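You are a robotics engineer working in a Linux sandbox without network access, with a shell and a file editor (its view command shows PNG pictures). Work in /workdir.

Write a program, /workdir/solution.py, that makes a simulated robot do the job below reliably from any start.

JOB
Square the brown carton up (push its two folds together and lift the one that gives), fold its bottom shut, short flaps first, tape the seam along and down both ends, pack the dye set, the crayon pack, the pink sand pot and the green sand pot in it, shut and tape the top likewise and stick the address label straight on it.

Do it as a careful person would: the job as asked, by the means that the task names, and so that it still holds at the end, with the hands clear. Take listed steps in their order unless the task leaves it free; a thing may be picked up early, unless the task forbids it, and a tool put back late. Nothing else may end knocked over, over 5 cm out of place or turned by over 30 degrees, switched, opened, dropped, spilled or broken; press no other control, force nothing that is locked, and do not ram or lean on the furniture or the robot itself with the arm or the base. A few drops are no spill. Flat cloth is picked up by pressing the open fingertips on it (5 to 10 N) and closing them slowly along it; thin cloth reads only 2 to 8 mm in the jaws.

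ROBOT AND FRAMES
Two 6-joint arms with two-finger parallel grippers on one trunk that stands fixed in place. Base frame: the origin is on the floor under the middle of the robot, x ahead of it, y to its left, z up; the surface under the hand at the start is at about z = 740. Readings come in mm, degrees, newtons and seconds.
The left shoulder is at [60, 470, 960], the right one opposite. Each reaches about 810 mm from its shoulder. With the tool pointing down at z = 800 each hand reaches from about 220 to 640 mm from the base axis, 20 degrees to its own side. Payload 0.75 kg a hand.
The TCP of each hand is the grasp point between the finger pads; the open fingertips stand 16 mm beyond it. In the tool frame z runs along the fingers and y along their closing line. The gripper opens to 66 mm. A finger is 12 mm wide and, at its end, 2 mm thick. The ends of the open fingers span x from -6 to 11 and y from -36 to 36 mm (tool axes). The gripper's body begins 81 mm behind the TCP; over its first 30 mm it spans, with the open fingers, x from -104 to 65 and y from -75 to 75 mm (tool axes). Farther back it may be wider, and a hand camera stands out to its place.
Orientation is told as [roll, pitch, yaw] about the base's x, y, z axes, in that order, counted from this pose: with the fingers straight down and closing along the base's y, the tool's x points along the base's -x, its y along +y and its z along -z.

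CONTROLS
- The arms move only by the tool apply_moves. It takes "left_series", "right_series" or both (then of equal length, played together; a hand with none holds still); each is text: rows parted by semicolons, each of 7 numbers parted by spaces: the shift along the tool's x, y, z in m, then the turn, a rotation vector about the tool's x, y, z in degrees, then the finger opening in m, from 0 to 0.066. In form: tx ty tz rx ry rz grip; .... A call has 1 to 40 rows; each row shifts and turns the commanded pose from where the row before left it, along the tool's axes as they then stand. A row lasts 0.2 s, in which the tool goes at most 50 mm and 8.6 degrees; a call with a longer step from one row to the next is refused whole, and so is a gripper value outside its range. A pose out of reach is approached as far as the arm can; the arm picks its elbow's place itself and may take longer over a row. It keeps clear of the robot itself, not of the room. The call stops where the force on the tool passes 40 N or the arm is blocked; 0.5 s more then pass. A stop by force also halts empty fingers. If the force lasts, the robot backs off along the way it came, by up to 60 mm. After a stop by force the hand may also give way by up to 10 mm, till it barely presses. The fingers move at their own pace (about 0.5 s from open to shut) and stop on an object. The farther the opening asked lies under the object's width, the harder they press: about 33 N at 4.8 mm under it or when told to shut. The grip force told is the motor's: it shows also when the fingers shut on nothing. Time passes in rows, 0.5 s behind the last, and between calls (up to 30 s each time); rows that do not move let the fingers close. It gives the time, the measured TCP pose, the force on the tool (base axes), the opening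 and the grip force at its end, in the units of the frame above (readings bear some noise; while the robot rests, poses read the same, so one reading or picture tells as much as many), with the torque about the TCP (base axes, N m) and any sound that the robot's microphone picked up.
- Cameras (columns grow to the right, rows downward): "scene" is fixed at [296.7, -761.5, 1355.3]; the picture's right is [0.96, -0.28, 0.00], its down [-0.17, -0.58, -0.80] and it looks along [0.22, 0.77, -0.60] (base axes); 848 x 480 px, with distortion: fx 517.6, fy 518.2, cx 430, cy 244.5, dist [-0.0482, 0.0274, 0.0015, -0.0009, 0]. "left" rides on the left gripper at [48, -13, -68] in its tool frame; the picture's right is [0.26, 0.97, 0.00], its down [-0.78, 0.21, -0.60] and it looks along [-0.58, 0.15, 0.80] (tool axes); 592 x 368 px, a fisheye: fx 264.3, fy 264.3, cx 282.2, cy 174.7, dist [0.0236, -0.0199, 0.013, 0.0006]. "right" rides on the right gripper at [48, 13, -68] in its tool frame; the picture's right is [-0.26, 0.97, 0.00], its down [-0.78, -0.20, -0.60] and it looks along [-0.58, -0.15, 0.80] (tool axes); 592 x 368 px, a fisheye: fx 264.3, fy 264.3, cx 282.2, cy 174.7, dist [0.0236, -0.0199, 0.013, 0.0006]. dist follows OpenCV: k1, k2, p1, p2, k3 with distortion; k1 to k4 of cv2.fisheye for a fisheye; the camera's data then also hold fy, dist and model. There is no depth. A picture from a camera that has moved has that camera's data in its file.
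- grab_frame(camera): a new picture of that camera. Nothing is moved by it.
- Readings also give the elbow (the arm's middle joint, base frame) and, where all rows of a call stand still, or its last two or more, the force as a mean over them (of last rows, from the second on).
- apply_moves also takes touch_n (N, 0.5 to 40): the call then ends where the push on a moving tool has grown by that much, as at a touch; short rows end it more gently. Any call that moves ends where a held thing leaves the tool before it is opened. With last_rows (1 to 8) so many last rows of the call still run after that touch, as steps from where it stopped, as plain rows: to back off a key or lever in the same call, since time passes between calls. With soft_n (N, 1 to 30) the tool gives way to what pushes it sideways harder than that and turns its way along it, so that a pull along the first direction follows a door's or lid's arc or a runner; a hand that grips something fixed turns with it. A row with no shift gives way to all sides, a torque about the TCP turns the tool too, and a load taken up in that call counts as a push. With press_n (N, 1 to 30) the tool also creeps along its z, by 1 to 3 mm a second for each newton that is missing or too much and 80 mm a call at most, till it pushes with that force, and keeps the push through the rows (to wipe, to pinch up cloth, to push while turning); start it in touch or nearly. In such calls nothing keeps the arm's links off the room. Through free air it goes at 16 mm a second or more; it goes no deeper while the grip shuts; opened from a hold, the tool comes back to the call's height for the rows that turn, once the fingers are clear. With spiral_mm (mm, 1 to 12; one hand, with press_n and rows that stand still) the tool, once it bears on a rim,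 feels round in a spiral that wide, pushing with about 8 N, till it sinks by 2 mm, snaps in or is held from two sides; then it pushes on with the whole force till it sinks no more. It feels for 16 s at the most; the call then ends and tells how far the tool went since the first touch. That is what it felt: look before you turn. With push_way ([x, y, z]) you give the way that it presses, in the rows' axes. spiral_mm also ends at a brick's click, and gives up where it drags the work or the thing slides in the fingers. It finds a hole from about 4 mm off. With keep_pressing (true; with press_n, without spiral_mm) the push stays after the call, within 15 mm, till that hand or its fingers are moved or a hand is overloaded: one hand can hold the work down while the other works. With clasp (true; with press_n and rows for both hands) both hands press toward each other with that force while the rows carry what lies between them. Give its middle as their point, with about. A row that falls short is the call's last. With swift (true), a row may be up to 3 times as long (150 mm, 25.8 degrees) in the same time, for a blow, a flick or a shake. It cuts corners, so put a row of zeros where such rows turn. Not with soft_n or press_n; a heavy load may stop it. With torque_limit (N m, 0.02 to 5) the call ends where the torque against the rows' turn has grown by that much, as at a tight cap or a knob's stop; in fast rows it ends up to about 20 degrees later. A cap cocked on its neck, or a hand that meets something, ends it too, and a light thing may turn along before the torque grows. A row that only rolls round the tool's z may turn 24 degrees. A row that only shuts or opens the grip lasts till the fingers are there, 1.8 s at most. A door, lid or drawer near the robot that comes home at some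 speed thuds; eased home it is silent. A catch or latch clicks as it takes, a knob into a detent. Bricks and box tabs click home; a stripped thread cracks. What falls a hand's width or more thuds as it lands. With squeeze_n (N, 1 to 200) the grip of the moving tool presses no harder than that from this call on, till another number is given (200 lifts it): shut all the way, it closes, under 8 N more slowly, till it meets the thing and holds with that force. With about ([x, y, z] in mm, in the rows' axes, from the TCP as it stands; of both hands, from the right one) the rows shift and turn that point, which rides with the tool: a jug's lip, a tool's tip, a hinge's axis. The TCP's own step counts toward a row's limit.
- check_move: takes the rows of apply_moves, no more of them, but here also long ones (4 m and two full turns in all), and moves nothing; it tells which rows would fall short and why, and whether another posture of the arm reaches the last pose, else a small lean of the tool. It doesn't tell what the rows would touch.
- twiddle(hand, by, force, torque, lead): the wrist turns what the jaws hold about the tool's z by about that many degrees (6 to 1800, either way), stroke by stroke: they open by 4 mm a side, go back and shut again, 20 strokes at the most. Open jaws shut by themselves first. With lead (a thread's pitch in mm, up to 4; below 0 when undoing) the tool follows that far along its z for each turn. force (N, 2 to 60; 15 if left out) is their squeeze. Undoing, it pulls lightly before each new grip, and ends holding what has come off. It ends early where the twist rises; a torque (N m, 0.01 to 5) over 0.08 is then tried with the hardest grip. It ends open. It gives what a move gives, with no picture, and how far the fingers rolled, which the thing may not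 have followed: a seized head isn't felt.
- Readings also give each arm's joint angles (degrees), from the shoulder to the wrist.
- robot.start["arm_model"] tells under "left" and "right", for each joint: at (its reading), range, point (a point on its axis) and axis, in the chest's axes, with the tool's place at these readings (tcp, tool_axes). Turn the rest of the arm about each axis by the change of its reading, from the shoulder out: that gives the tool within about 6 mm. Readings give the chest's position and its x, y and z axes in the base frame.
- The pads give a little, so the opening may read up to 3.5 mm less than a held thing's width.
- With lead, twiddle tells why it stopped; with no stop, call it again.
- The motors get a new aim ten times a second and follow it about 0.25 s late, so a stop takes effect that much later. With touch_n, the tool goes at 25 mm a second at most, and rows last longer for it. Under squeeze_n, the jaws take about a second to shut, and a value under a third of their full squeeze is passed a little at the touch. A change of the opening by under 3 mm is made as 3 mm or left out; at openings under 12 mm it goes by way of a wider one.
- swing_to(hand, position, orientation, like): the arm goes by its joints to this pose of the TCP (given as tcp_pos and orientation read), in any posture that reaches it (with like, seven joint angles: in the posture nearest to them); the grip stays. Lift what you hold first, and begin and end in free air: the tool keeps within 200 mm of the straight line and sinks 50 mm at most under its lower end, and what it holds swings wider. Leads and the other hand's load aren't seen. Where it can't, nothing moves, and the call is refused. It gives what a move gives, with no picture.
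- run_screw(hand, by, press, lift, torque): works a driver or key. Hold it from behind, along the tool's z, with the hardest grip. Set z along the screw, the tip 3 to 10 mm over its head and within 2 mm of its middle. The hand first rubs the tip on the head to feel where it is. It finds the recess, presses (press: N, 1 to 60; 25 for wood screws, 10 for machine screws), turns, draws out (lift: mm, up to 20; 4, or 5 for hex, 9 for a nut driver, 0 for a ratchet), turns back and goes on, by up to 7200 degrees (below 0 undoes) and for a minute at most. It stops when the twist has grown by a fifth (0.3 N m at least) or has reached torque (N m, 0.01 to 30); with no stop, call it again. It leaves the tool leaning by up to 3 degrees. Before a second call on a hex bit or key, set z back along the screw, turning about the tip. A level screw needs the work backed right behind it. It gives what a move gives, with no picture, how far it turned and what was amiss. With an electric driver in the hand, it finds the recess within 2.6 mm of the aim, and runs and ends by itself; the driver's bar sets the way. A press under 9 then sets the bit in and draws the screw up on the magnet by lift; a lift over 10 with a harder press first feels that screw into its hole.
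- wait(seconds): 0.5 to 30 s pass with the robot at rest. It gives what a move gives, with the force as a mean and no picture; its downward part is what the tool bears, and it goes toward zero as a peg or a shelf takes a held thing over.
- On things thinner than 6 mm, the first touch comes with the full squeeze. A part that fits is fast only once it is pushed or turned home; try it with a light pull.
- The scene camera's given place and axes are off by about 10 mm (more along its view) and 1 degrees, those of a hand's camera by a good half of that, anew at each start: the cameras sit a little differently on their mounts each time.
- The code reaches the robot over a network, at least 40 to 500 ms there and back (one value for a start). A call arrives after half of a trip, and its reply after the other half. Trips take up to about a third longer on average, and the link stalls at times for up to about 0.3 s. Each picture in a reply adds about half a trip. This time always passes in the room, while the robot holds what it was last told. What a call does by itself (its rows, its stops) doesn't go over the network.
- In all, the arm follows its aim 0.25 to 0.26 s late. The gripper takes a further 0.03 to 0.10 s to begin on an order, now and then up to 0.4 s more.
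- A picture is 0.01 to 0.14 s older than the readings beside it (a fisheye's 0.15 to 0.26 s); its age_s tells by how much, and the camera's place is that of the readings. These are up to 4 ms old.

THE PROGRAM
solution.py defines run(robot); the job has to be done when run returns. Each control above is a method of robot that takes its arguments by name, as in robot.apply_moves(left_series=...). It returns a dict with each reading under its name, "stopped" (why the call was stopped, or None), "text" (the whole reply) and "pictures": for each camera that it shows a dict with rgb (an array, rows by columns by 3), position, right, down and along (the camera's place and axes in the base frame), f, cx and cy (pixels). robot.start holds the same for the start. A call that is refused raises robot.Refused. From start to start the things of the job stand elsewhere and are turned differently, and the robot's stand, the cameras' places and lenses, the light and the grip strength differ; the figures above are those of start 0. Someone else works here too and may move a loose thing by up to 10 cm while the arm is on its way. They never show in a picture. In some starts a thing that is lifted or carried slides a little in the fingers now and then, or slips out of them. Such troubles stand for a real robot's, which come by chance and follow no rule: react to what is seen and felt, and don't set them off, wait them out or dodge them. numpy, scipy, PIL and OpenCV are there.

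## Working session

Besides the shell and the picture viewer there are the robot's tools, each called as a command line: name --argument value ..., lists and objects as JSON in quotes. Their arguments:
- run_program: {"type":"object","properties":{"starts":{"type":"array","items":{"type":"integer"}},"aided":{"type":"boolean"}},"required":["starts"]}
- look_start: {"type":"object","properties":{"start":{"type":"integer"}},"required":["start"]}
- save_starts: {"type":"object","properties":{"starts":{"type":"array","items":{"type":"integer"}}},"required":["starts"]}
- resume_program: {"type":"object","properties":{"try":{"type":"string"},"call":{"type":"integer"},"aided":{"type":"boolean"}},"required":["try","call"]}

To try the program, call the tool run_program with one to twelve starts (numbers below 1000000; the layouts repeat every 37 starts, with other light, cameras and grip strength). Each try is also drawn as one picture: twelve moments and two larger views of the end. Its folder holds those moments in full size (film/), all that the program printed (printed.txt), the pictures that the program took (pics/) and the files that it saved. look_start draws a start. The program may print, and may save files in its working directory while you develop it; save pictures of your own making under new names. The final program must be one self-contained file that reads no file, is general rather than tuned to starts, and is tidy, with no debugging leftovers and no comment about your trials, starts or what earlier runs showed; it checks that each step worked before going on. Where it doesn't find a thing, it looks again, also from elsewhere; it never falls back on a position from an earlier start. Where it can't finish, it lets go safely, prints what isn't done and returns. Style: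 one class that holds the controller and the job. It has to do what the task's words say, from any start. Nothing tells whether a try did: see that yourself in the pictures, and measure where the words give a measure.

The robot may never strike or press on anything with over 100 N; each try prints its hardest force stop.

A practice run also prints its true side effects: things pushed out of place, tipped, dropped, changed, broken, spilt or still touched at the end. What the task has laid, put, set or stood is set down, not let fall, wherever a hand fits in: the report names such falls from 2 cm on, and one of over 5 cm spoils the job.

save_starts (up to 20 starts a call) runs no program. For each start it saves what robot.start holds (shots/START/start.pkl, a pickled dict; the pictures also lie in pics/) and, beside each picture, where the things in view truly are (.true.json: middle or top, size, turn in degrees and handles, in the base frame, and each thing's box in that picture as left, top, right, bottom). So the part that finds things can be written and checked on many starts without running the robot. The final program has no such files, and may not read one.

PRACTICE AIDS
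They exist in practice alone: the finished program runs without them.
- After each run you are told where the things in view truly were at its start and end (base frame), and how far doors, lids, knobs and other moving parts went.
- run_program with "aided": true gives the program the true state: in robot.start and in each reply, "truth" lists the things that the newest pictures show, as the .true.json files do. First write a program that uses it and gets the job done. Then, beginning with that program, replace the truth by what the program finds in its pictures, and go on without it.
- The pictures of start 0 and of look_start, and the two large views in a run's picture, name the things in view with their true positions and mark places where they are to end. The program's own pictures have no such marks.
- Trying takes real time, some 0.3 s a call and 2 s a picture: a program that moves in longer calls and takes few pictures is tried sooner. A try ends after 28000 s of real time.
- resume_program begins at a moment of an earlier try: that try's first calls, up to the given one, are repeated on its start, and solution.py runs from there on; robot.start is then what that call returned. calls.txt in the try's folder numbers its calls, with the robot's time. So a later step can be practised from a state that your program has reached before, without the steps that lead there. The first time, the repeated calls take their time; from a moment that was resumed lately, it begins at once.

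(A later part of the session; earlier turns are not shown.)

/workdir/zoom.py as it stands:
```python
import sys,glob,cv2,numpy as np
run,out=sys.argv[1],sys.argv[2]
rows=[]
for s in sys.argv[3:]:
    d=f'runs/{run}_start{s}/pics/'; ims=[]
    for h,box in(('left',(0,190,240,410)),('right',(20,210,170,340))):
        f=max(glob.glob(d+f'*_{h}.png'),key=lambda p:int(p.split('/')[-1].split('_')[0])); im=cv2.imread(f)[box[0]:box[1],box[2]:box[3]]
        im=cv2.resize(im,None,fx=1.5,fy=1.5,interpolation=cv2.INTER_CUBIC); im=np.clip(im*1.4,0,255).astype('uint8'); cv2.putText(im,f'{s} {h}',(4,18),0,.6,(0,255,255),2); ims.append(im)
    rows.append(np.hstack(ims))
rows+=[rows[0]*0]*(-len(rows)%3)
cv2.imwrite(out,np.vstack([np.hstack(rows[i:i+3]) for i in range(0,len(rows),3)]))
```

```bash
cd /workdir && cat src/a_head.py src/c_init.py src/e_sight.py; for r in 106 108 102; do ls -d runs/${r}_start* | sed 's/.*start//' | tr '\n' ' '; echo; done; python3 zoom.py 108 v/z2.png $(ls -d runs/108_start* | sed 's/.*start//'); python3 zoom.py 106 v/z3.png $(ls -d runs/106_start* | sed 's/.*start//')
```

```text
"""Makes up the carton, packs it, tapes it shut and labels it.

Lengths are in mm, angles in degrees, forces in N. A hand's pose is the place p of its fingertips and its axes R.
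The carton's axes are a (along its seam, away from the left arm) and f (out of its back wall).
"""
from itertools import product

import cv2
import numpy as np
from scipy import sparse
from scipy.spatial.transform import Rotation

X, Y, Z = np.eye(3)
O = np.zeros(3)
HANDS = ("left", "right")
OTHER = dict(zip(HANDS, HANDS[::-1]))
MIRROR = {"left": np.array([1., -1, 1]), "right": np.ones(3)}
SHOULDER = np.array([60., -470, 960])
TIP = 16                                                   # from the TCP to the fingertips
LIMITS = np.array([[-175, -104, 2, -175, -105, -175], [175, 70, 178, 175, 126, 175.]])
STIFFNESS = np.array([72., 300, 260, 70, 90, 9])           # of the joints, N m / rad
FRICTION = np.array([.12, .1, .45, .17, .23, .22])         # how far each joint trails its aim, the shoulder by its load
SAG = np.array([0, .145, .08, .28, .21, 0])                # how far each joint gives under the arm's weight, by its load
BENT = 30                                                  # the elbow's angle near full stretch

TABLE = 740.
LONG, WIDE = 113.5, 78.5                                   # from the carton's middle to the outside of its walls
FLAP = 74
CLASPED = 850                                              # the height at which the hands take the carton to turn it over
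SEAM = -82                                                 # the bearing of the seam that suits the hands
RIM = {"bottom": 913.75, "top": 839.5, "open": 913.}       # height of the side that is up, once shut; of the open top flaps
GOODS = {"pink sand pot": (50, 50, 38), "green sand pot": (50, 50, 38), "dye set": (100, 50, 32), "crayon pack": (92, 52, 22)}
STOWED = {                                                 # u, v and height in the carton; the hand's lean along f, and its shift
    "dye set": (-18, 12, 11, 1, 26, 28), "crayon pack": (45, 15, 18, 1, 26, 28),
    "pink sand pot": (-9, 41, 38, 1, 12, 0), "green sand pot": (-9, -17, 38, -1, 12, 0)}
SIZES = {**GOODS, "flat carton": (374, 244, 13), "tape gun": (307, 125, 58), "label": (76, 114, 75)}
CELL = 5                                                   # of the grid on which things are searched for
COLOURS = {                                                # ranges of hue, saturation and brightness, the table's being 1
    "pink": [(-42, -12, .18, 1, .55, 9)], "green": [(100, 145, .11, 1, .4, 9)], "purple": [(245, 290, .16, 1, .3, 9)],
    "orange": [(13, 28.5, .25, 1, .6, 9), (13, 35, .56, 1, 1.25, 9)], "brown": [(24, 44, .28, .85, .3, 1.45)],
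    "red or orange": [(-8, 14, .3, 1, .35, 9), (0, 35, .53, 1, .3, 9)], "tape": [(10, 40, .42, 1, .12, 1.8)],
    "white": [(0, 360, 0, .14, 1.28, 9)], "grey": [(0, 360, 0, .055, .72, 1.22)], "dark": [(0, 360, 0, 1, 0, .5)]}


class Packer:
    """The controller and the job."""

    def __init__(self, robot):
        self.robot, self.reply, self.heard = robot, robot.start, ""
        self.error = {h: np.zeros(12) for h in HANDS}          # joint offsets, then the camera's shift and turn
        self.trim = {h: np.zeros(6) for h in HANDS}
        self.lever = {h: O for h in HANDS}                     # where a push acts, in the tool's axes
        self.state = {h: dict(grip=66.) for h in HANDS}
        self.slant, self.trouble = 2, ""                       # of the carton's walls; what last went wrong
        self.stiffness = 0                                     # how often the flat carton has stayed shut
        self.askew = dict.fromkeys(GOODS, 0)                   # how often running a thing has sat badly in the fingers
        self.aim, self.unsure, self.things, self.grey, self.gun_home = {}, set(), {}, {}, None
        self.trail, self.creased = [], False                   # the held tape gun's way out; whether the back flap is folded
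        for h in HANDS:
            self.resync(h)

    # ------------------------------------------------------------------ cameras

    def look(self, hand):
        """Takes a picture with a resting hand's camera."""
        picture = self.call("grab_frame", camera=hand)["pictures"][hand]
        q = self.read_joints(hand)
        p, R = forward(hand, q)[:2]
        axes = np.column_stack([picture[k] for k in ("right", "down", "along")])
        return dict(picture, hand=hand, q=q, opening=self.opening(hand), mount=(R.T @ (picture["position"] - p), R.T @ axes))

    def camera(self, view):
        """The calibrated place and axes of the camera that took a picture."""
        error = self.error[view["hand"]]
        p, R = forward(view["hand"], view["q"] + error[:6] + view.get("play", 0))[:2]
        return p + R @ (view["mount"][0] + error[6:9]), R @ turn(error[9:]) @ view["mount"][1]

    def facing(self, hand, p, target, side):
        """A waypoint at p, or as near as the hand gets, from which its camera, on the side with that bearing, sees target."""
        for _ in range(20):
            R = frame(target - p, heading(side)) @ turn(18 * Y)
            if self.reaches(hand, p, R, 1):
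                break
            p = p + .12 * (self.rest(hand)["p"] - p) * (1, 1, 0)
        return goal(p, R, 66)

    def rest(self, hand):
        return goal(MIRROR[hand] * vec(400, -330, 1000), lean(X, 5), 66)

    def survey(self):
        """Circles both hands over the table and photographs it from many postures."""
        views = []
        for k, side in enumerate((50, -30, 20, -70, -10, 40, -55, 70)):
            out = vec(70 * cos(45 * k), 140 * sin(45 * k), 90 * (k % 2))
            self.fly(self.facing("left", vec(360, 200, 945) + out, vec(450, 110 + out[1] / 2, TABLE), 180 + side),
                     self.facing("right", vec(360, -300, 945) + out, vec(450, -280 + out[1] / 2, TABLE), 180 - side),
                     over=None if k else 1000, hold=2)
            views += map(self.look, HANDS)
        return views

    def matches(self, views):
        """The sight lines, in the cameras' axes, of the spots that two pictures have in common, and those pictures' numbers."""
        sift, spots, found = cv2.SIFT_create(1200, contrastThreshold=.02), [], []
        for view in views:
            grey = cv2.cvtColor(view["rgb"], cv2.COLOR_RGB2GRAY)
            lit = cv2.blur(grey, (9, 9)) > .4 * np.percentile(grey, 75)
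            points, marks = sift.detectAndCompute(grey, cv2.erode(np.uint8(lit), np.ones((5, 5))))
            lines = sight_lines(view, vec(*[k.pt for k in points]) - .25)
            origin, axes = self.camera(view)
            spots.append((origin, lines, lines @ axes.T, np.sqrt(marks / marks.sum(1, keepdims=True))))
        for i, (origin_i, own_i, lines_i, marks_i) in enumerate(spots):
            for j, (origin_j, own_j, lines_j, marks_j) in enumerate(spots[:i]):
                base = unit(origin_j - origin_i)
                possible = (abs(unit(np.cross(lines_i, base)) @ lines_j.T) < .2) & ((lines_i @ base)[:, None] > lines_j @ base - .1)
                unlike = np.sqrt(np.maximum(2 - 2 * possible * (marks_i @ marks_j.T), 0))
                best, (first, second) = unlike.argmin(1), np.partition(unlike, 1, axis=1)[:, :2].T
                good = (first < np.minimum(.72 * second, .45)) & (unlike.argmin(0)[best] == np.arange(len(best)))
                found.append((own_i[good], own_j[best[good]], np.tile([i, j], (good.sum(), 1))))
        return [np.vstack(column) for column in zip(*found)]

    def calibrate(self, views):
        """Finds the joints' offsets and the cameras' mounts with which the pictures' sight lines meet, those of the table on it."""
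        def misses(a, b, base):
            """By how many pixels two sight lines miss each other, and how high over the first camera they come nearest."""
            na, nb, across = np.cross(base, a), np.cross(base, b), np.cross(a, b)
            return np.stack([views[0]["f"] * (na * b).sum(1) / np.sqrt((na ** 2 + nb ** 2).sum(1)),
                             a[:, 2] * (nb * across).sum(1) / ((across ** 2).sum(1) + 1e-6)])

        own_a, own_b, pairs = self.matches(views)
        n, e = len(views), 1e-4
        x, effect = np.zeros(24 + 6 * n), np.zeros((6 * n, 24 + 6 * n))
        prior = 1 / np.r_[[1.5, 1, 1, 2.5, 2.5, 2.5, 5, 5, 5, .5, .5, .5] * 2, [.08] * 6 * n] ** 2
        for i, view in enumerate(views):
            rows, k = slice(6 * i, 6 * i + 6), 12 * HANDS.index(view["hand"])
            effect[rows, k:k + 6] = effect[rows, 24 + 6 * i:30 + 6 * i] = jacobian(view["hand"], view["q"], view["mount"][0])
            effect[rows, k + 6:k + 12] = np.kron(np.eye(2), forward(view["hand"], view["q"])[1])
        cells = np.repeat(np.arange(2 * len(pairs)), 12), np.tile((6 * pairs[:, :, None] + np.arange(6)).ravel(), 2)
        for scale in (20, 15, 10, 7, 5, 4, 3, 2, 1.5, 1, 1, 1, 1, 1, 1):
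            origins, axes = (np.array(v)[pairs] for v in zip(*map(self.camera, views)))
            a, b = np.einsum("nij,nj->ni", axes[:, 0], own_a), np.einsum("nij,nj->ni", axes[:, 1], own_b)
            base = origins[:, 1] - origins[:, 0]
            off = misses(a, b, base)
            shift, turn_a, turn_b = (np.stack([(misses(*nudged(e * d)) - off) / e for d in np.eye(3)], -1) for nudged in (
                lambda d: (a, b, base + d), lambda d: (a @ turn(d).T, b, base), lambda d: (a, b @ turn(d).T, base)))
            off[1] += origins[:, 0, 2] - TABLE
            weight = np.tile(1 / (1 + (off[0] / scale) ** 2) / scale, (2, 1))
            weight[1] *= (scale < 3) * (abs(off[1]) < 5) * (abs((a * b).sum(1)) < .98) / (1 + (off[1] / 2 / scale) ** 2)
            slopes = np.dstack([vec(O, Z)[:, None] - shift, turn_a, shift, turn_b]) * weight[..., None]
            J = sparse.csr_matrix((slopes.ravel(), cells), (off.size, 6 * n))
            x -= np.linalg.solve(effect.T @ (J.T @ J @ effect) + np.diag(prior), effect.T @ (J.T @ (weight * off).ravel()) + prior * x)
            self.error = dict(zip(HANDS, x[:24].reshape(2, 12).copy()))
            for view, play in zip(views, x[24:].reshape(n, 6).copy()):
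                view["play"] = play
        for hand in HANDS:
            self.resync(hand)
        self.check(np.mean(abs(off[0]) < 1.5) > .5, "the pictures of the table don't agree")
370 372 373 374 376 377 378 380 381 382 383 384 
407 411 412 414 418 420 423 429 432 433 440 448 
328 331 332 333 334 335 338 342 345 356 361 363 
```

View /workdir/v/z2.png

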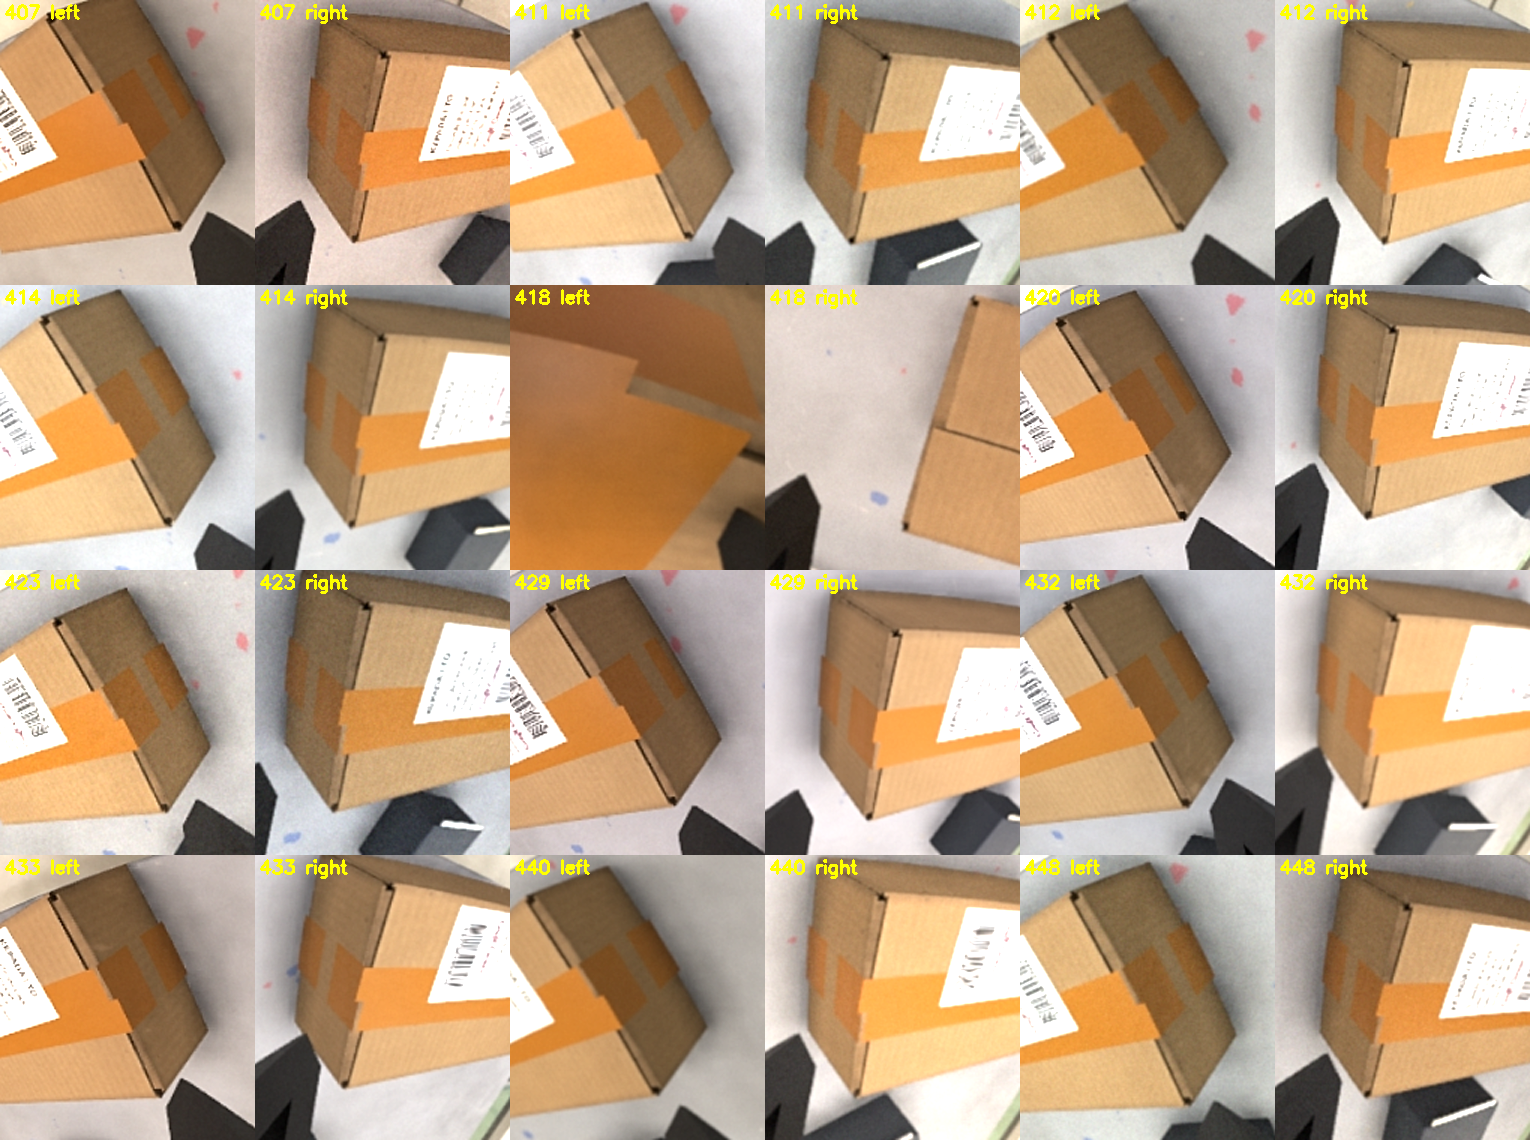

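View /workdir/v/z3.png

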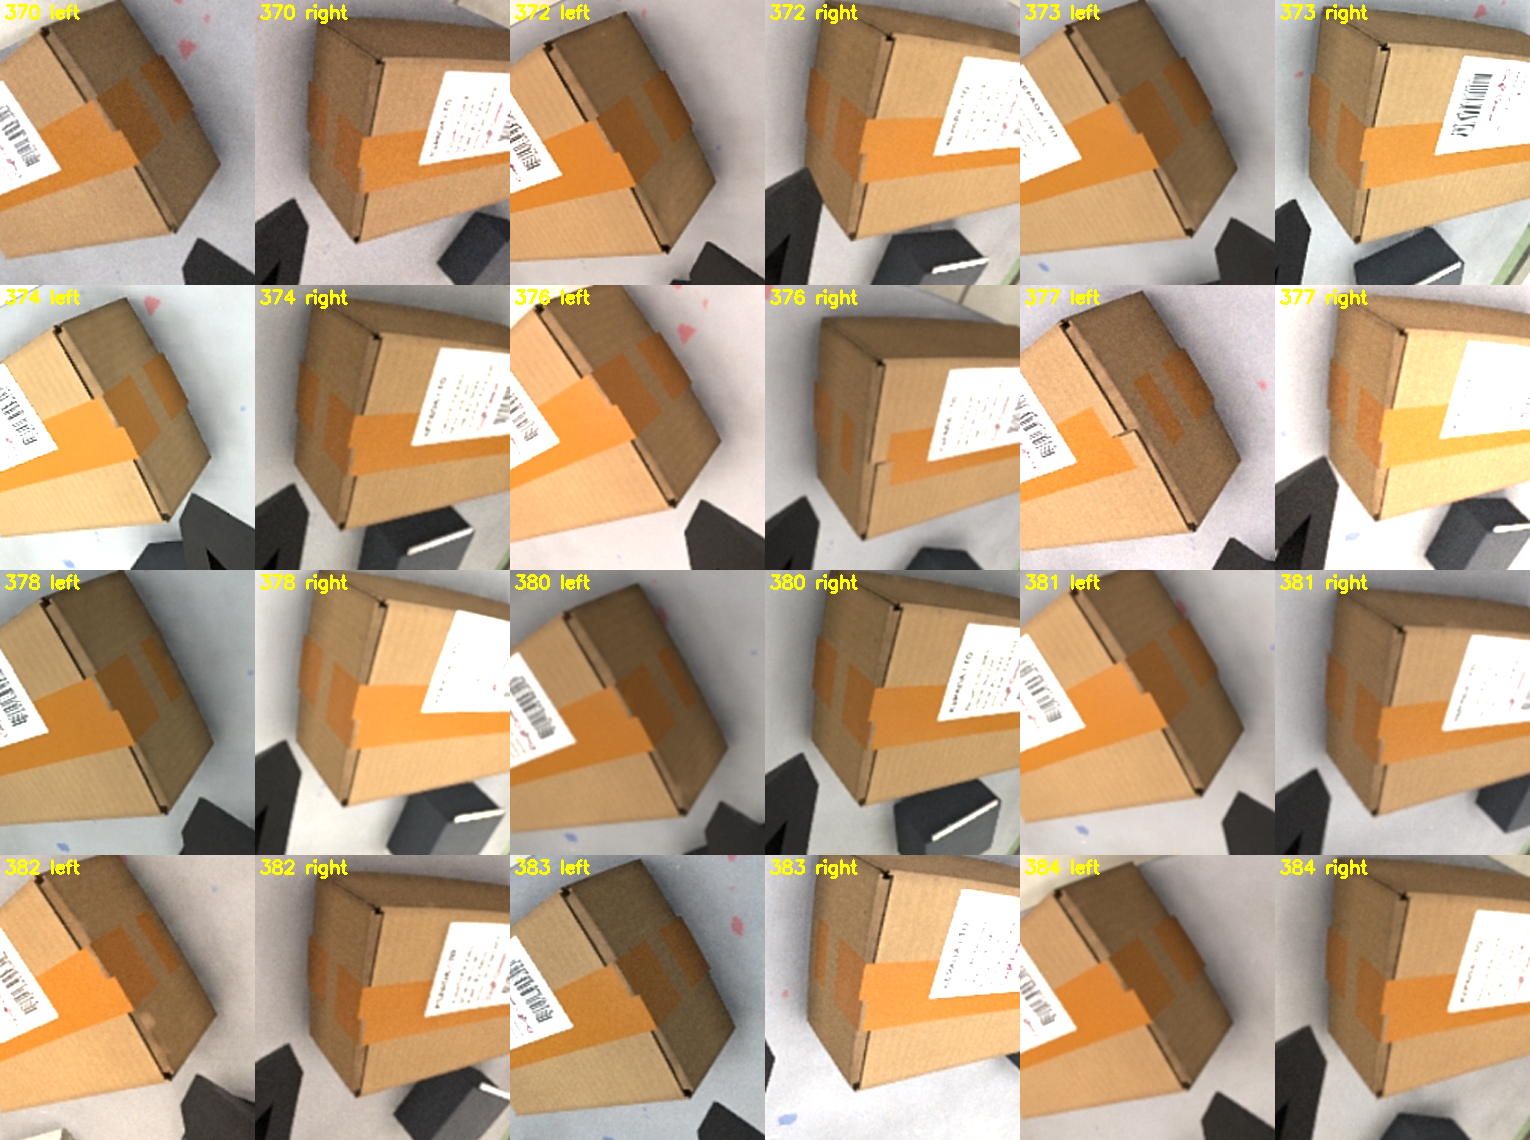

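```bash
cd /workdir && cat src/f_find.py; cat src/d_arm.py
```

```text
    # ------------------------------------------------------------------ finding things

    def balance(self, views):
        """Takes the table's grey as the measure of each camera's colours."""
        for hand in HANDS:
            seen = np.reshape([self.sample(v, v["rgb"], floor_grid(TABLE)[30:75, 40:220]) for v in views if v["hand"] == hand], (-1, 3))
            top = seen.max(1)
            self.grey[hand] = np.median(seen[(top > .6 * np.percentile(top, 75)) & (np.ptp(seen, axis=1) < .22 * top)], axis=0)

    def sample(self, view, image, points):
        origin, axes = self.camera(view)
        return cv2.remap(image, np.float32(pixels(view, (points - origin) @ axes)), None, cv2.INTER_LINEAR)

    def evidence(self, view, colour):
        """A picture of 1 where it shows the colour, of -1 where it shows another, and of 0 where it tells nothing."""
        rgb = cv2.GaussianBlur(np.float32(view["rgb"] / self.grey[view["hand"]]), (3, 3), .7)
        hue, strength, light = cv2.split(cv2.cvtColor(rgb, cv2.COLOR_RGB2HSV))

        def shows(name):
            return np.any([((hue - h0) % 360 <= h1 - h0) & (s0 <= strength) & (strength <= s1) & (v0 <= light) & (light <= v1)
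                           for h0, h1, s0, s1, v0, v1 in COLOURS[name]], axis=0)

        own = cv2.morphologyEx(np.uint8(shows(colour)), cv2.MORPH_CLOSE, np.ones((3, 3)))
        enclosed = cv2.drawContours(0 * own, cv2.findContours(own, cv2.RETR_EXTERNAL, cv2.CHAIN_APPROX_SIMPLE)[0], -1, 1, cv2.FILLED)
        silent = enclosed | shows("dark") | shows("white") & (colour != LOOKS["tape gun"][0])
        return np.float32(np.where(own, 1, np.where(silent, 0, -1)))

    def plan_view(self, views, colour, height):
        """What the pictures tell of a colour at each place over the table."""
        layers = np.array([self.sample(v, self.evidence(v, colour), floor_grid(height)) for v in views])
        return layers.sum(0) / (abs(layers).sum(0) + .5)

    def fit(self, views, colour, shape, guess, steps, rounds=3):
        """Varies the numbers of a shape, a list of convex parts, till its outline covers the colour best in all pictures.

        Gives the numbers, the share (from -1 to 1) by which the pictures agree inside that outline, and the sum of that.
        """
        points, sights = np.vstack(shape(*guess)), []
        middle, radius = (points.min(0) + points.max(0)) / 2, size(np.ptp(points, axis=0)) / 2 + 30
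        for view in views:
            origin, axes = self.camera(view)
            axes, half = frame(middle - origin, axes[:, 0]), np.tan(np.arcsin(min(radius / size(middle - origin), .88)))
            lines = np.stack(np.broadcast_arrays(*np.meshgrid(*[np.linspace(-half, half, 201)] * 2), 1), -1)
            sights.append((origin, axes, half, self.sample(view, self.evidence(view, colour), origin + lines @ axes.T)))

        def covered(numbers):
            parts, inside = shape(*numbers), []
            for origin, axes, half, seen in sights:
                mask = np.zeros((201, 201), np.uint8)
                for part in parts:
                    P = (part - origin) @ axes
                    cv2.fillConvexPoly(mask, cv2.convexHull(np.int32(1600 * (P[:, :2] / np.maximum(P[:, 2:], 5) / half + 1))), 1, shift=4)
                inside.append(seen[mask > 0])
            return np.concatenate(inside)

        best, score = vec(*guess), covered(guess).sum()
        moves = np.diag(steps)[np.nonzero(steps)]
        for scale in (4, 2, 1, .5, .25):
            for _ in range(12):
                before = score
                for move in np.vstack([moves, -moves]) * scale:
                    tried = covered(best + move).sum()
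                    if tried > score:
                        best, score = best + move, tried
                if score == before:
                    break
        if rounds > 1 and abs(np.vstack(shape(*best)) - points).max() > 20:
            return self.fit(views, colour, shape, best, steps, rounds - 1)
        inside = covered(best)
        return best, score / (abs(inside).sum() + .1 * len(inside) / len(views) + 1), score

    def locate(self, views, name, within=np.inf):
        """Searches for a thing, anywhere and however it lies, or near where it was. Notes and gives it as a block, or gives None."""
        colour, height, lies = LOOKS[name]
        seen, places, found = self.plan_view(views, colour, TABLE + height), floor_grid(TABLE).reshape(-1, 3), []
        was, gun, yaws = self.things.get(name, block(O, 0, O)), name == "tape gun", range(0, 360, 10)
        near = np.linalg.norm(places - was["p"], axis=1) < within
        if gun:
            near &= (places[:, 0] > self.edges[0] + 15) & (places[:, 1] < -100)
        if within < np.inf:
            lies, yaws = {FLAT: lies[FLAT]}, yaws if name in GOODS else was["yaw"] + np.arange(-40, 41, 10)
        for lie, parts in lies.items():
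            def shape(x, y, yaw):
                return [vec(x, y, TABLE) + part @ turn(yaw * Z).T for part in parts]

            tries = []
            for yaw in yaws:
                mask = np.zeros((101, 101), np.float32)
                for part in shape(0, 0, yaw):
                    cv2.fillConvexPoly(mask, cv2.convexHull(np.int32(part[:, 1::-1] / CELL + 50.5)), 1)
                mask = 1.7 * mask - .7 * cv2.dilate(mask, np.ones((7, 7)))
                match = cv2.filter2D(seen, -1, mask, borderType=cv2.BORDER_CONSTANT).ravel()[near]
                tries.append((match.max(), *places[near][match.argmax(), :2], yaw))
            numbers, share, score = self.fit(views, colour, shape, max(tries)[1:], (2, 2, 0 if "pot" in name else 2))
            found.append((score * abs(share) * (1 if gun or lie == FLAT else .8), share, *numbers, lie))
        _, share, x, y, yaw, lie = max(found, key=lambda fit: fit[0])
        if share < (.3 if gun else .15):
            return None
        yaw = wrap(yaw) if gun else wrap(yaw + 60, 180) - 60 if name == "flat carton" else wrap(yaw + 90, 180) - 90
        dims = SIZES[name] if gun or lie == FLAT else np.ptp(lies[lie][0], axis=0)
        self.things[name] = block(vec(x, y, TABLE), yaw, dims, lie=lie)
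        return self.things[name]

    def search(self, hand, name):
        """Looks for a thing from high over the hand's half of the table, and from other places if that doesn't show it."""
        views, m = [], MIRROR[hand]
        for stands in (((440, -560, 160), (250, -430, 180), (440, -300, 200), (400, -150, 220)),
                       ((300, -620, 200), (520, -440, 220), (280, -250, 150))):
            for x, y, side in stands:
                self.fly(**{hand: self.facing(hand, m * vec(330, y, 1050), m * vec(x, y, TABLE), m[1] * side)}, over=1040, hold=2)
                views.append(self.look(hand))
            if self.locate(views, name):
                return self.things[name]
        raise RuntimeError(f"the {name} isn't to be seen")

    def hover(self, hand, name, pose, over):
        """Takes a hand to its waypoint pose(thing) over a thing and finds that anew. Gives it, or None if it has been moved."""
        before = pose(self.things[name])
        self.fly(**{**{h: self.rest(h) for h in HANDS if not self.state[h]["push"].any()}, hand: before}, over=over, hold=2)
        thing = self.locate([self.look(hand)], name, 130)
        if not thing:
            self.search(hand, name)
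        elif size(pose(thing)["p"] - before["p"]) < 14 and size(turn_of(pose(thing)["R"].T @ before["R"])) < 10:
            return thing
        return None

    def look_at(self, centre, aside=-50, hands=HANDS):
        """Pictures of a place on the carton from its ends."""
        self.fly(**{h: self.facing(h, centre + vec(aside, -190, 170) * MIRROR[h], centre, 225 * MIRROR[h][1]) for h in hands},
                 over=centre[2] + 130, hold=2)
        return list(map(self.look, hands))

    def find_carton(self, form, angle=0, hands=HANDS):
        """Corrects the carton's place. Gives the angle of its walls or of its long flaps."""
        def shape(x, y, yaw, angle):
            return [vec(x, y, TABLE) + part @ turn(yaw * Z).T for part in carton_parts(form, angle)]

        points, views = np.vstack(shape(*self.middle[:2], self.yaw, angle)), []
        for aside in (-50, 20):
            views += self.look_at(vec(*points.mean(0)[:2], points[:, 2].max() - 70), aside, hands)
            (x, y, yaw, angle), share, _ = self.fit(views, "brown", shape, (*self.middle[:2], self.yaw, angle), (2, 2, 1, 2))
            if share > .7 and len(views) > 1:
                break
        self.check(share > .6, "the carton isn't where and as it should be")
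        self.set_carton(vec(x, y), yaw)
        return angle

    def table_edges(self, views):
        """The x of the table's front edge and the y of its left edge."""
        seen, grid = self.plan_view(views, "grey", TABLE), floor_grid(TABLE)
        front = np.cumsum(np.percentile(seen[:40, 60:226], 85, axis=1)).argmin()
        left = 200 + np.cumsum(np.percentile(seen[front + 4:front + 50], 70, axis=0)[200:]).argmax()
        return grid[front, left, :2]

    # ------------------------------------------------------------------ arms

    def call(self, name, **args):
        try:
            reply = getattr(self.robot, name)(**args)
        except self.robot.Refused as refusal:
            self.halt(refusal)
        if "left_tcp_pos" in reply:
            self.reply = reply
        self.heard += str(reply.get("heard", ""))
        return reply

    def halt(self, why):
        """A stop sets the aims of both arms anew."""
        for hand in HANDS:
            self.resync(hand)
        raise RuntimeError(why)

    def read_joints(self, hand):
        return np.delete(vec(*self.reply[hand + "_joint angles"]), 2)

    def pose(self, hand):
        """Where the hand truly is, as far as the calibration knows."""
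        return forward(hand, self.read_joints(hand) + self.error[hand][:6])[:2]

    def opening(self, hand):
        return self.reply[hand + "_grip_width"]

    def force(self, hand):
        return vec(*self.reply[hand + "_wrist_force"])

    def want(self, hand):
        return self.state[hand]["p"]

    def lack(self, hand):
        return size(self.pose(hand)[0] - self.want(hand))

    def resync(self, hand):
        """After a stop the arm's aim is only roughly known: it holds the hand where it stands."""
        q = self.read_joints(hand) + self.error[hand][:6]
        self.state[hand].update(zip("pR", forward(hand, q)), q=q, push=O, way=np.zeros(6))
        self.trim[hand] = np.zeros(6)
        self.aim[hand] = self.aim_for(hand, self.state[hand])
        self.unsure.add(hand)

    def take_aim(self, hand):
        """In free air, tells the arm outright the aim that it is thought to have."""
        p, R = self.aim[hand]
        angles = Rotation.from_matrix(R * vec(-1, 1, -1)).as_euler("xyz", degrees=True)
        self.call("swing_to", hand=hand, position=p.tolist(), orientation=angles.tolist(), like=self.reply[hand + "_joint angles"])
        self.unsure.discard(hand)

    def solve(self, hand, p, R, near=None, bend=0):
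        """Joint angles within the limits for a pose, nearest to near; bend picks the wrist's side. None if there are none."""
        near = self.state[hand]["q"] if near is None else near
        found = [q for q in inverse(hand, p, R) if spare(q) > 0 and q[4] * bend >= 0]
        return min(found, key=lambda q: np.abs(q - near)[3:].sum(), default=None)

    def follow(self, hand, p, R, near):
        """Joint angles for a pose that the arm comes to smoothly from near."""
        found = [near + wrap(q - near) for q in inverse(hand, p, R)]
        return min(found, key=lambda q: np.abs(q - near)[3:].sum(), default=None)

    def line(self, hand, a, b, rows):
        """Joint angles along the straight way from state a to state b; the wrist rolls the way that its limits allow."""
        D = a["R"].T @ b["R"]
        axis = np.cross(Z, D[:, 2])
        swing = unit(axis) * np.degrees(np.arctan2(size(axis), D[2, 2])) if size(axis) > 1e-8 else O
        short = turn_of(turn(-swing) @ D)[2]
        for roll in (short, short - np.copysign(360, short))[:1 + (abs(short) > 60)]:
            path = [a["q"]]
            for t in np.arange(1, rows + 1) / rows:
                q = self.follow(hand, a["p"] + (b["p"] - a["p"]) * t, a["R"] @ turn(swing * t) @ turn(roll * t * Z), path[-1])
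                if q is None or spare(q) < -2:
                    break
                path.append(q)
            else:
                return path
        return self.arc(hand, a, b, rows, 0)

    def steady(self, path):
        """Whether the wrist keeps away from its straight posture, where its joints would whirl."""
        return min(abs(q[4]) for q in path) > 10

    def arc(self, hand, a, b, rows, bend):
        """Joint angles along a way on which the working point goes straight and the wrist turns evenly, but not while straight."""
        q = self.solve(hand, b["p"], b["R"], a["q"], bend)
        if q is None:
            raise RuntimeError(f"the {hand} hand can't reach {np.round(b['p'])}")
        path, lever = np.linspace(a["q"], q, rows + 1), self.lever[hand]
        if a["q"][4] * q[4] < 0:
            pace = np.cumsum(np.clip(abs(path[1:, 4] + path[:-1, 4]) / 24 - .5, .05, 1))
            path[1:, 3::2] = path[0, 3::2] + np.outer(pace / pace[-1], (q - path[0])[3::2])
        for q, point in zip(path[1:-1], np.linspace(a["p"] + a["R"] @ lever, b["p"] + b["R"] @ lever, rows + 1)[1:]):
            for _ in range(6):
                p, R = forward(hand, q)[:2]
                J = jacobian(hand, q, lever)[:3, :3]
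                q[:3] += np.linalg.solve(J.T @ J + np.eye(3), J.T @ (point - p - R @ lever))
                q[2] = max(q[2], min(a["q"][2], path[-1][2], BENT))
        return list(path)

    def plan(self, paths, step=35., spin=7., fly=None):
        """The states of the hands row by row. With fly (the wrist's bend, or 0) the arms go by their joints."""
        paths = {h: [p] if isinstance(p, dict) else p for h, p in paths.items()}
        states = {h: [self.state[h]] for h in paths}
        for i in range(max(map(len, paths.values()))):
            ends = {h: (states[h][-1], {**states[h][-1], **(p[i] if i < len(p) else {})}) for h, p in paths.items()}

            straight = {h: fly is None and self.steady(self.line(h, *ends[h], 8)) for h in paths}

            def route(h, n):
                return self.line(h, *ends[h], n) if straight[h] else self.arc(h, *ends[h], n, fly or 0)

            rows = 1
            for h, (a, b) in ends.items():
                qs = route(h, 8)
                poses = [forward(h, q)[:2] for q in qs]
                rows = max(rows, size(b["push"] - a["push"]) / 5, np.abs(np.diff(qs, axis=0)).max() * 8 / (2 * spin),
                           *(8 * max(size(p1 - p0) / step, size(turn_of(R0.T @ R1)) / spin)
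                             for (p0, R0), (p1, R1) in zip(poses, poses[1:])))
            rows = int(np.ceil(rows - 1e-3))
            for h, (a, b) in ends.items():
                for k, q in enumerate(route(h, rows)[1:], 1):
                    last = states[h][-1]
                    states[h].append(dict(zip("pR", forward(h, q)), q=q, grip=b["grip"],
                                          push=a["push"] + (b["push"] - a["push"]) * k / rows,
                                          way=np.clip(last["way"] + (q - last["q"]) / .12, -1, 1)))
        return {h: s[1:] for h, s in states.items()}

    def aim_for(self, hand, state):
        """The aim that brings the soft, offset joints to a state and makes the hand push as it says."""
        load = jacobian(hand, state["q"], -130 * Z)[2]
        q = state["q"] - self.error[hand][:6] + self.trim[hand] + SAG * load + state["way"] * FRICTION * vec(1, abs(load[1]), 1, 1, 1, 1)
        if state["push"].any():
            torque = np.degrees(jacobian(hand, state["q"], self.lever[hand])[:3].T @ state["push"])
            q = q + np.degrees(torque / 1000 / STIFFNESS)
        p, R = forward(hand, q)[:2]
        return p - TIP * R[:, 2], R

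    def utmost(self, hand, way):
        """How hard a hand can push that way on what it bears on: if its aim leads much farther, the arm counts as blocked."""
        idle, pushing = (self.aim_for(hand, {**self.state[hand], "push": push})[0] for push in (O, way))
        lead = size(self.aim[hand][0] - self.reply[hand + "_tcp_pos"])
        return self.state[hand]["push"] @ way + (49 - lead) / size(pushing - idle)

    def move(self, left=None, right=None, step=35., spin=7., fly=None, hold=0, tries=3):
        """Takes the hands through their waypoints. A stop on the way is an error; a flight that goes astray is planned anew."""
        states = self.plan({h: p for h, p in zip(HANDS, (left, right)) if p is not None}, step, spin, fly)
        rows, last = [], dict(self.aim)
        for now in zip(*(s + s[-1:] * hold for s in states.values())):
            now = dict(zip(states, now))
            aims = {h: self.aim_for(h, s) for h, s in now.items()}
            steps = {h: (p - last[h][0], turn_of(last[h][1].T @ R)) for h, (p, R) in aims.items()}
            parts = 1 + int(max(max(size(d) / 49, size(r) / 8.4) for d, r in steps.values()))
            for t in np.arange(1, parts + 1) / parts:
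                rows.append({h: (last[h][0] + d * t, last[h][1] @ turn(r * t), now[h]) for h, (d, r) in steps.items()})
            last.update(aims)
        for first in range(0, len(rows), 40):
            series = {}
            for h in states:
                text = []
                for p, R, self.state[h] in (row[h] for row in rows[first:first + 40]):
                    p0, R0 = self.aim[h]
                    numbers = (*R0.T @ (p - p0) / 1000, *turn_of(R0.T @ R), self.state[h]["grip"] / 1000)
                    text.append(" ".join(f"{v:.6f}" for v in numbers))
                    self.aim[h] = p, R
                series[h + "_series"] = ";".join(text)
            reply = self.call("apply_moves", **series)
            short = [k for k in reply if "out of reach" in k]
            if short and not reply["stopped"] and fly is not None and tries > 1:
                for h in states:
                    self.resync(h)
                    self.take_aim(h)
                return self.move(left, right, step, spin, fly, hold, tries - 1)
            if reply["stopped"] or short:
                self.halt(reply["stopped"] or short[0])
        for h in states:
            self.state[h]["q"] = self.follow(h, self.want(h), self.state[h]["R"], self.read_joints(h))

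    def go(self, hand, *path, **options):
        self.move(**{hand: list(path)}, **options)

    def ease_off(self, hand):
        """Lifts fingertips that bear on the table just clear of it."""
        for _ in range(3):
            if self.force(hand)[2] > 12:
                self.go(hand, goal(self.want(hand) + 2.5 * Z))

    def set_down(self, hand, p):
        """Lowers what a hand holds to p; if it has slid in the fingers, it may land a little sooner."""
        try:
            self.go(hand, goal(p, push=O), step=7, hold=1)
        except RuntimeError as trouble:
            self.check(size(self.want(hand) - p) < 35, trouble)

    def wait_for(self, done, seconds):
        for _ in range(int(seconds / 1.5)):
            if done():
                break
            self.call("wait", seconds=1.2)
        return done()

    def settle(self, *hands, tolerance=1.5):
        """Takes up what the hands, in free air, still lack of their places."""
        weight = vec(1, 1, 1, 3, 3, 3)
        for _ in range(3):
            off = [h for h in hands if self.lack(h) > tolerance]
            if not off:
                break
            for h in off:
                (p, R), state = self.pose(h), self.state[h]
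                J = jacobian(h, state["q"]) * weight[:, None]
                lack = np.linalg.solve(J.T @ J + np.eye(6), J.T @ (np.r_[state["p"] - p, turn_of(state["R"] @ R.T)] * weight))
                big = np.abs(lack) > .08
                self.trim[h] = np.clip(self.trim[h] + lack * big, -1.5, 1.5)
                state["way"] = np.where(big, np.sign(lack), state["way"])
            self.move(**{h: goal() for h in off}, hold=1)
            tolerance += .7

    def reaches(self, hand, p, R, bend=0):
        """Whether the hand gets to a pose with its elbow still bent and its wrist off the robot's deck."""
        q = self.solve(hand, p, R, bend=bend)
        if q is None or q[2] < BENT:
            return False
        wrist = forward(hand, q)[3]
        return gap(p + BODY @ R.T, [DECK]) > 18 and (wrist[0] > 215 or wrist[2] > 885)

    def ease(self, hand, obstacles, *poses):
        """How well a hand gets to some poses, by its room and by its joints' reserve; below 0 if it hardly does."""
        if not all(self.reaches(hand, g["p"], g["R"], 1) for g in poses):
            return -99
        joints = [self.solve(hand, g["p"], g["R"], bend=1) for g in poses]
        room = min(gap(g["p"] + np.vstack([fingers(g["grip"]), BODY, WRIST]) @ g["R"].T, obstacles) for g in poses)
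        reserve = min(min(q[2] - BENT, spare(q) - 3, q[4] - 14, 25) for q in joints)
        unwinds = np.ptp(joints, axis=0).max() > 220
        return min(room - 4, 12) + reserve / 5 - 50 * (room < 4) - 14 * (reserve < 0) - 30 * unwinds

    def fly(self, left=None, right=None, over=None, bend=1, **options):
        """Takes hands far through free air: up to the height over, across, and down to their goals."""
        goals = {h: g for h, g in zip(HANDS, (left, right)) if g is not None}
        path = {h: [g] for h, g in goals.items()}
        if over:
            for h, g in goals.items():
                self.trim[h] = np.zeros(6)
                path[h] = [self.raised(h, self.state[h], over), self.raised(h, g, over, bend), g]
            self.move(**{h: goal(p[0]["p"], p[0]["R"], push=O) for h, p in path.items()}, fly=0)
            path = {h: p[1:] for h, p in path.items()}
            for h in goals:
                if h in self.unsure or self.lack(h) > 12:
                    self.take_aim(h)
        self.move(**path, fly=bend, **options)

    def raised(self, hand, pose, height, bend=0):
        """A pose lifted to a height; it is drawn toward the shoulder and turned upright as far as the arm needs."""
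        R = pose["R"]
        for _ in range(8):
            p = vec(*pose["p"][:2], max(pose["p"][2], height))
            wrist = p - (200 + TIP) * R[:, 2] - MIRROR[hand] * SHOULDER
            excess = size(wrist[:2]) - np.sqrt(597 ** 2 - wrist[2] ** 2)
            if excess > 0 and p[2] > pose["p"][2]:
                p[:2] -= unit(wrist[:2]) * excess
            if self.solve(hand, p, R, bend=bend) is not None:
                break
            R = turn(turn_of(self.rest(hand)["R"] @ R.T) / 6) @ R
        return goal(p, R, pose.get("grip"), pose.get("push"))
```

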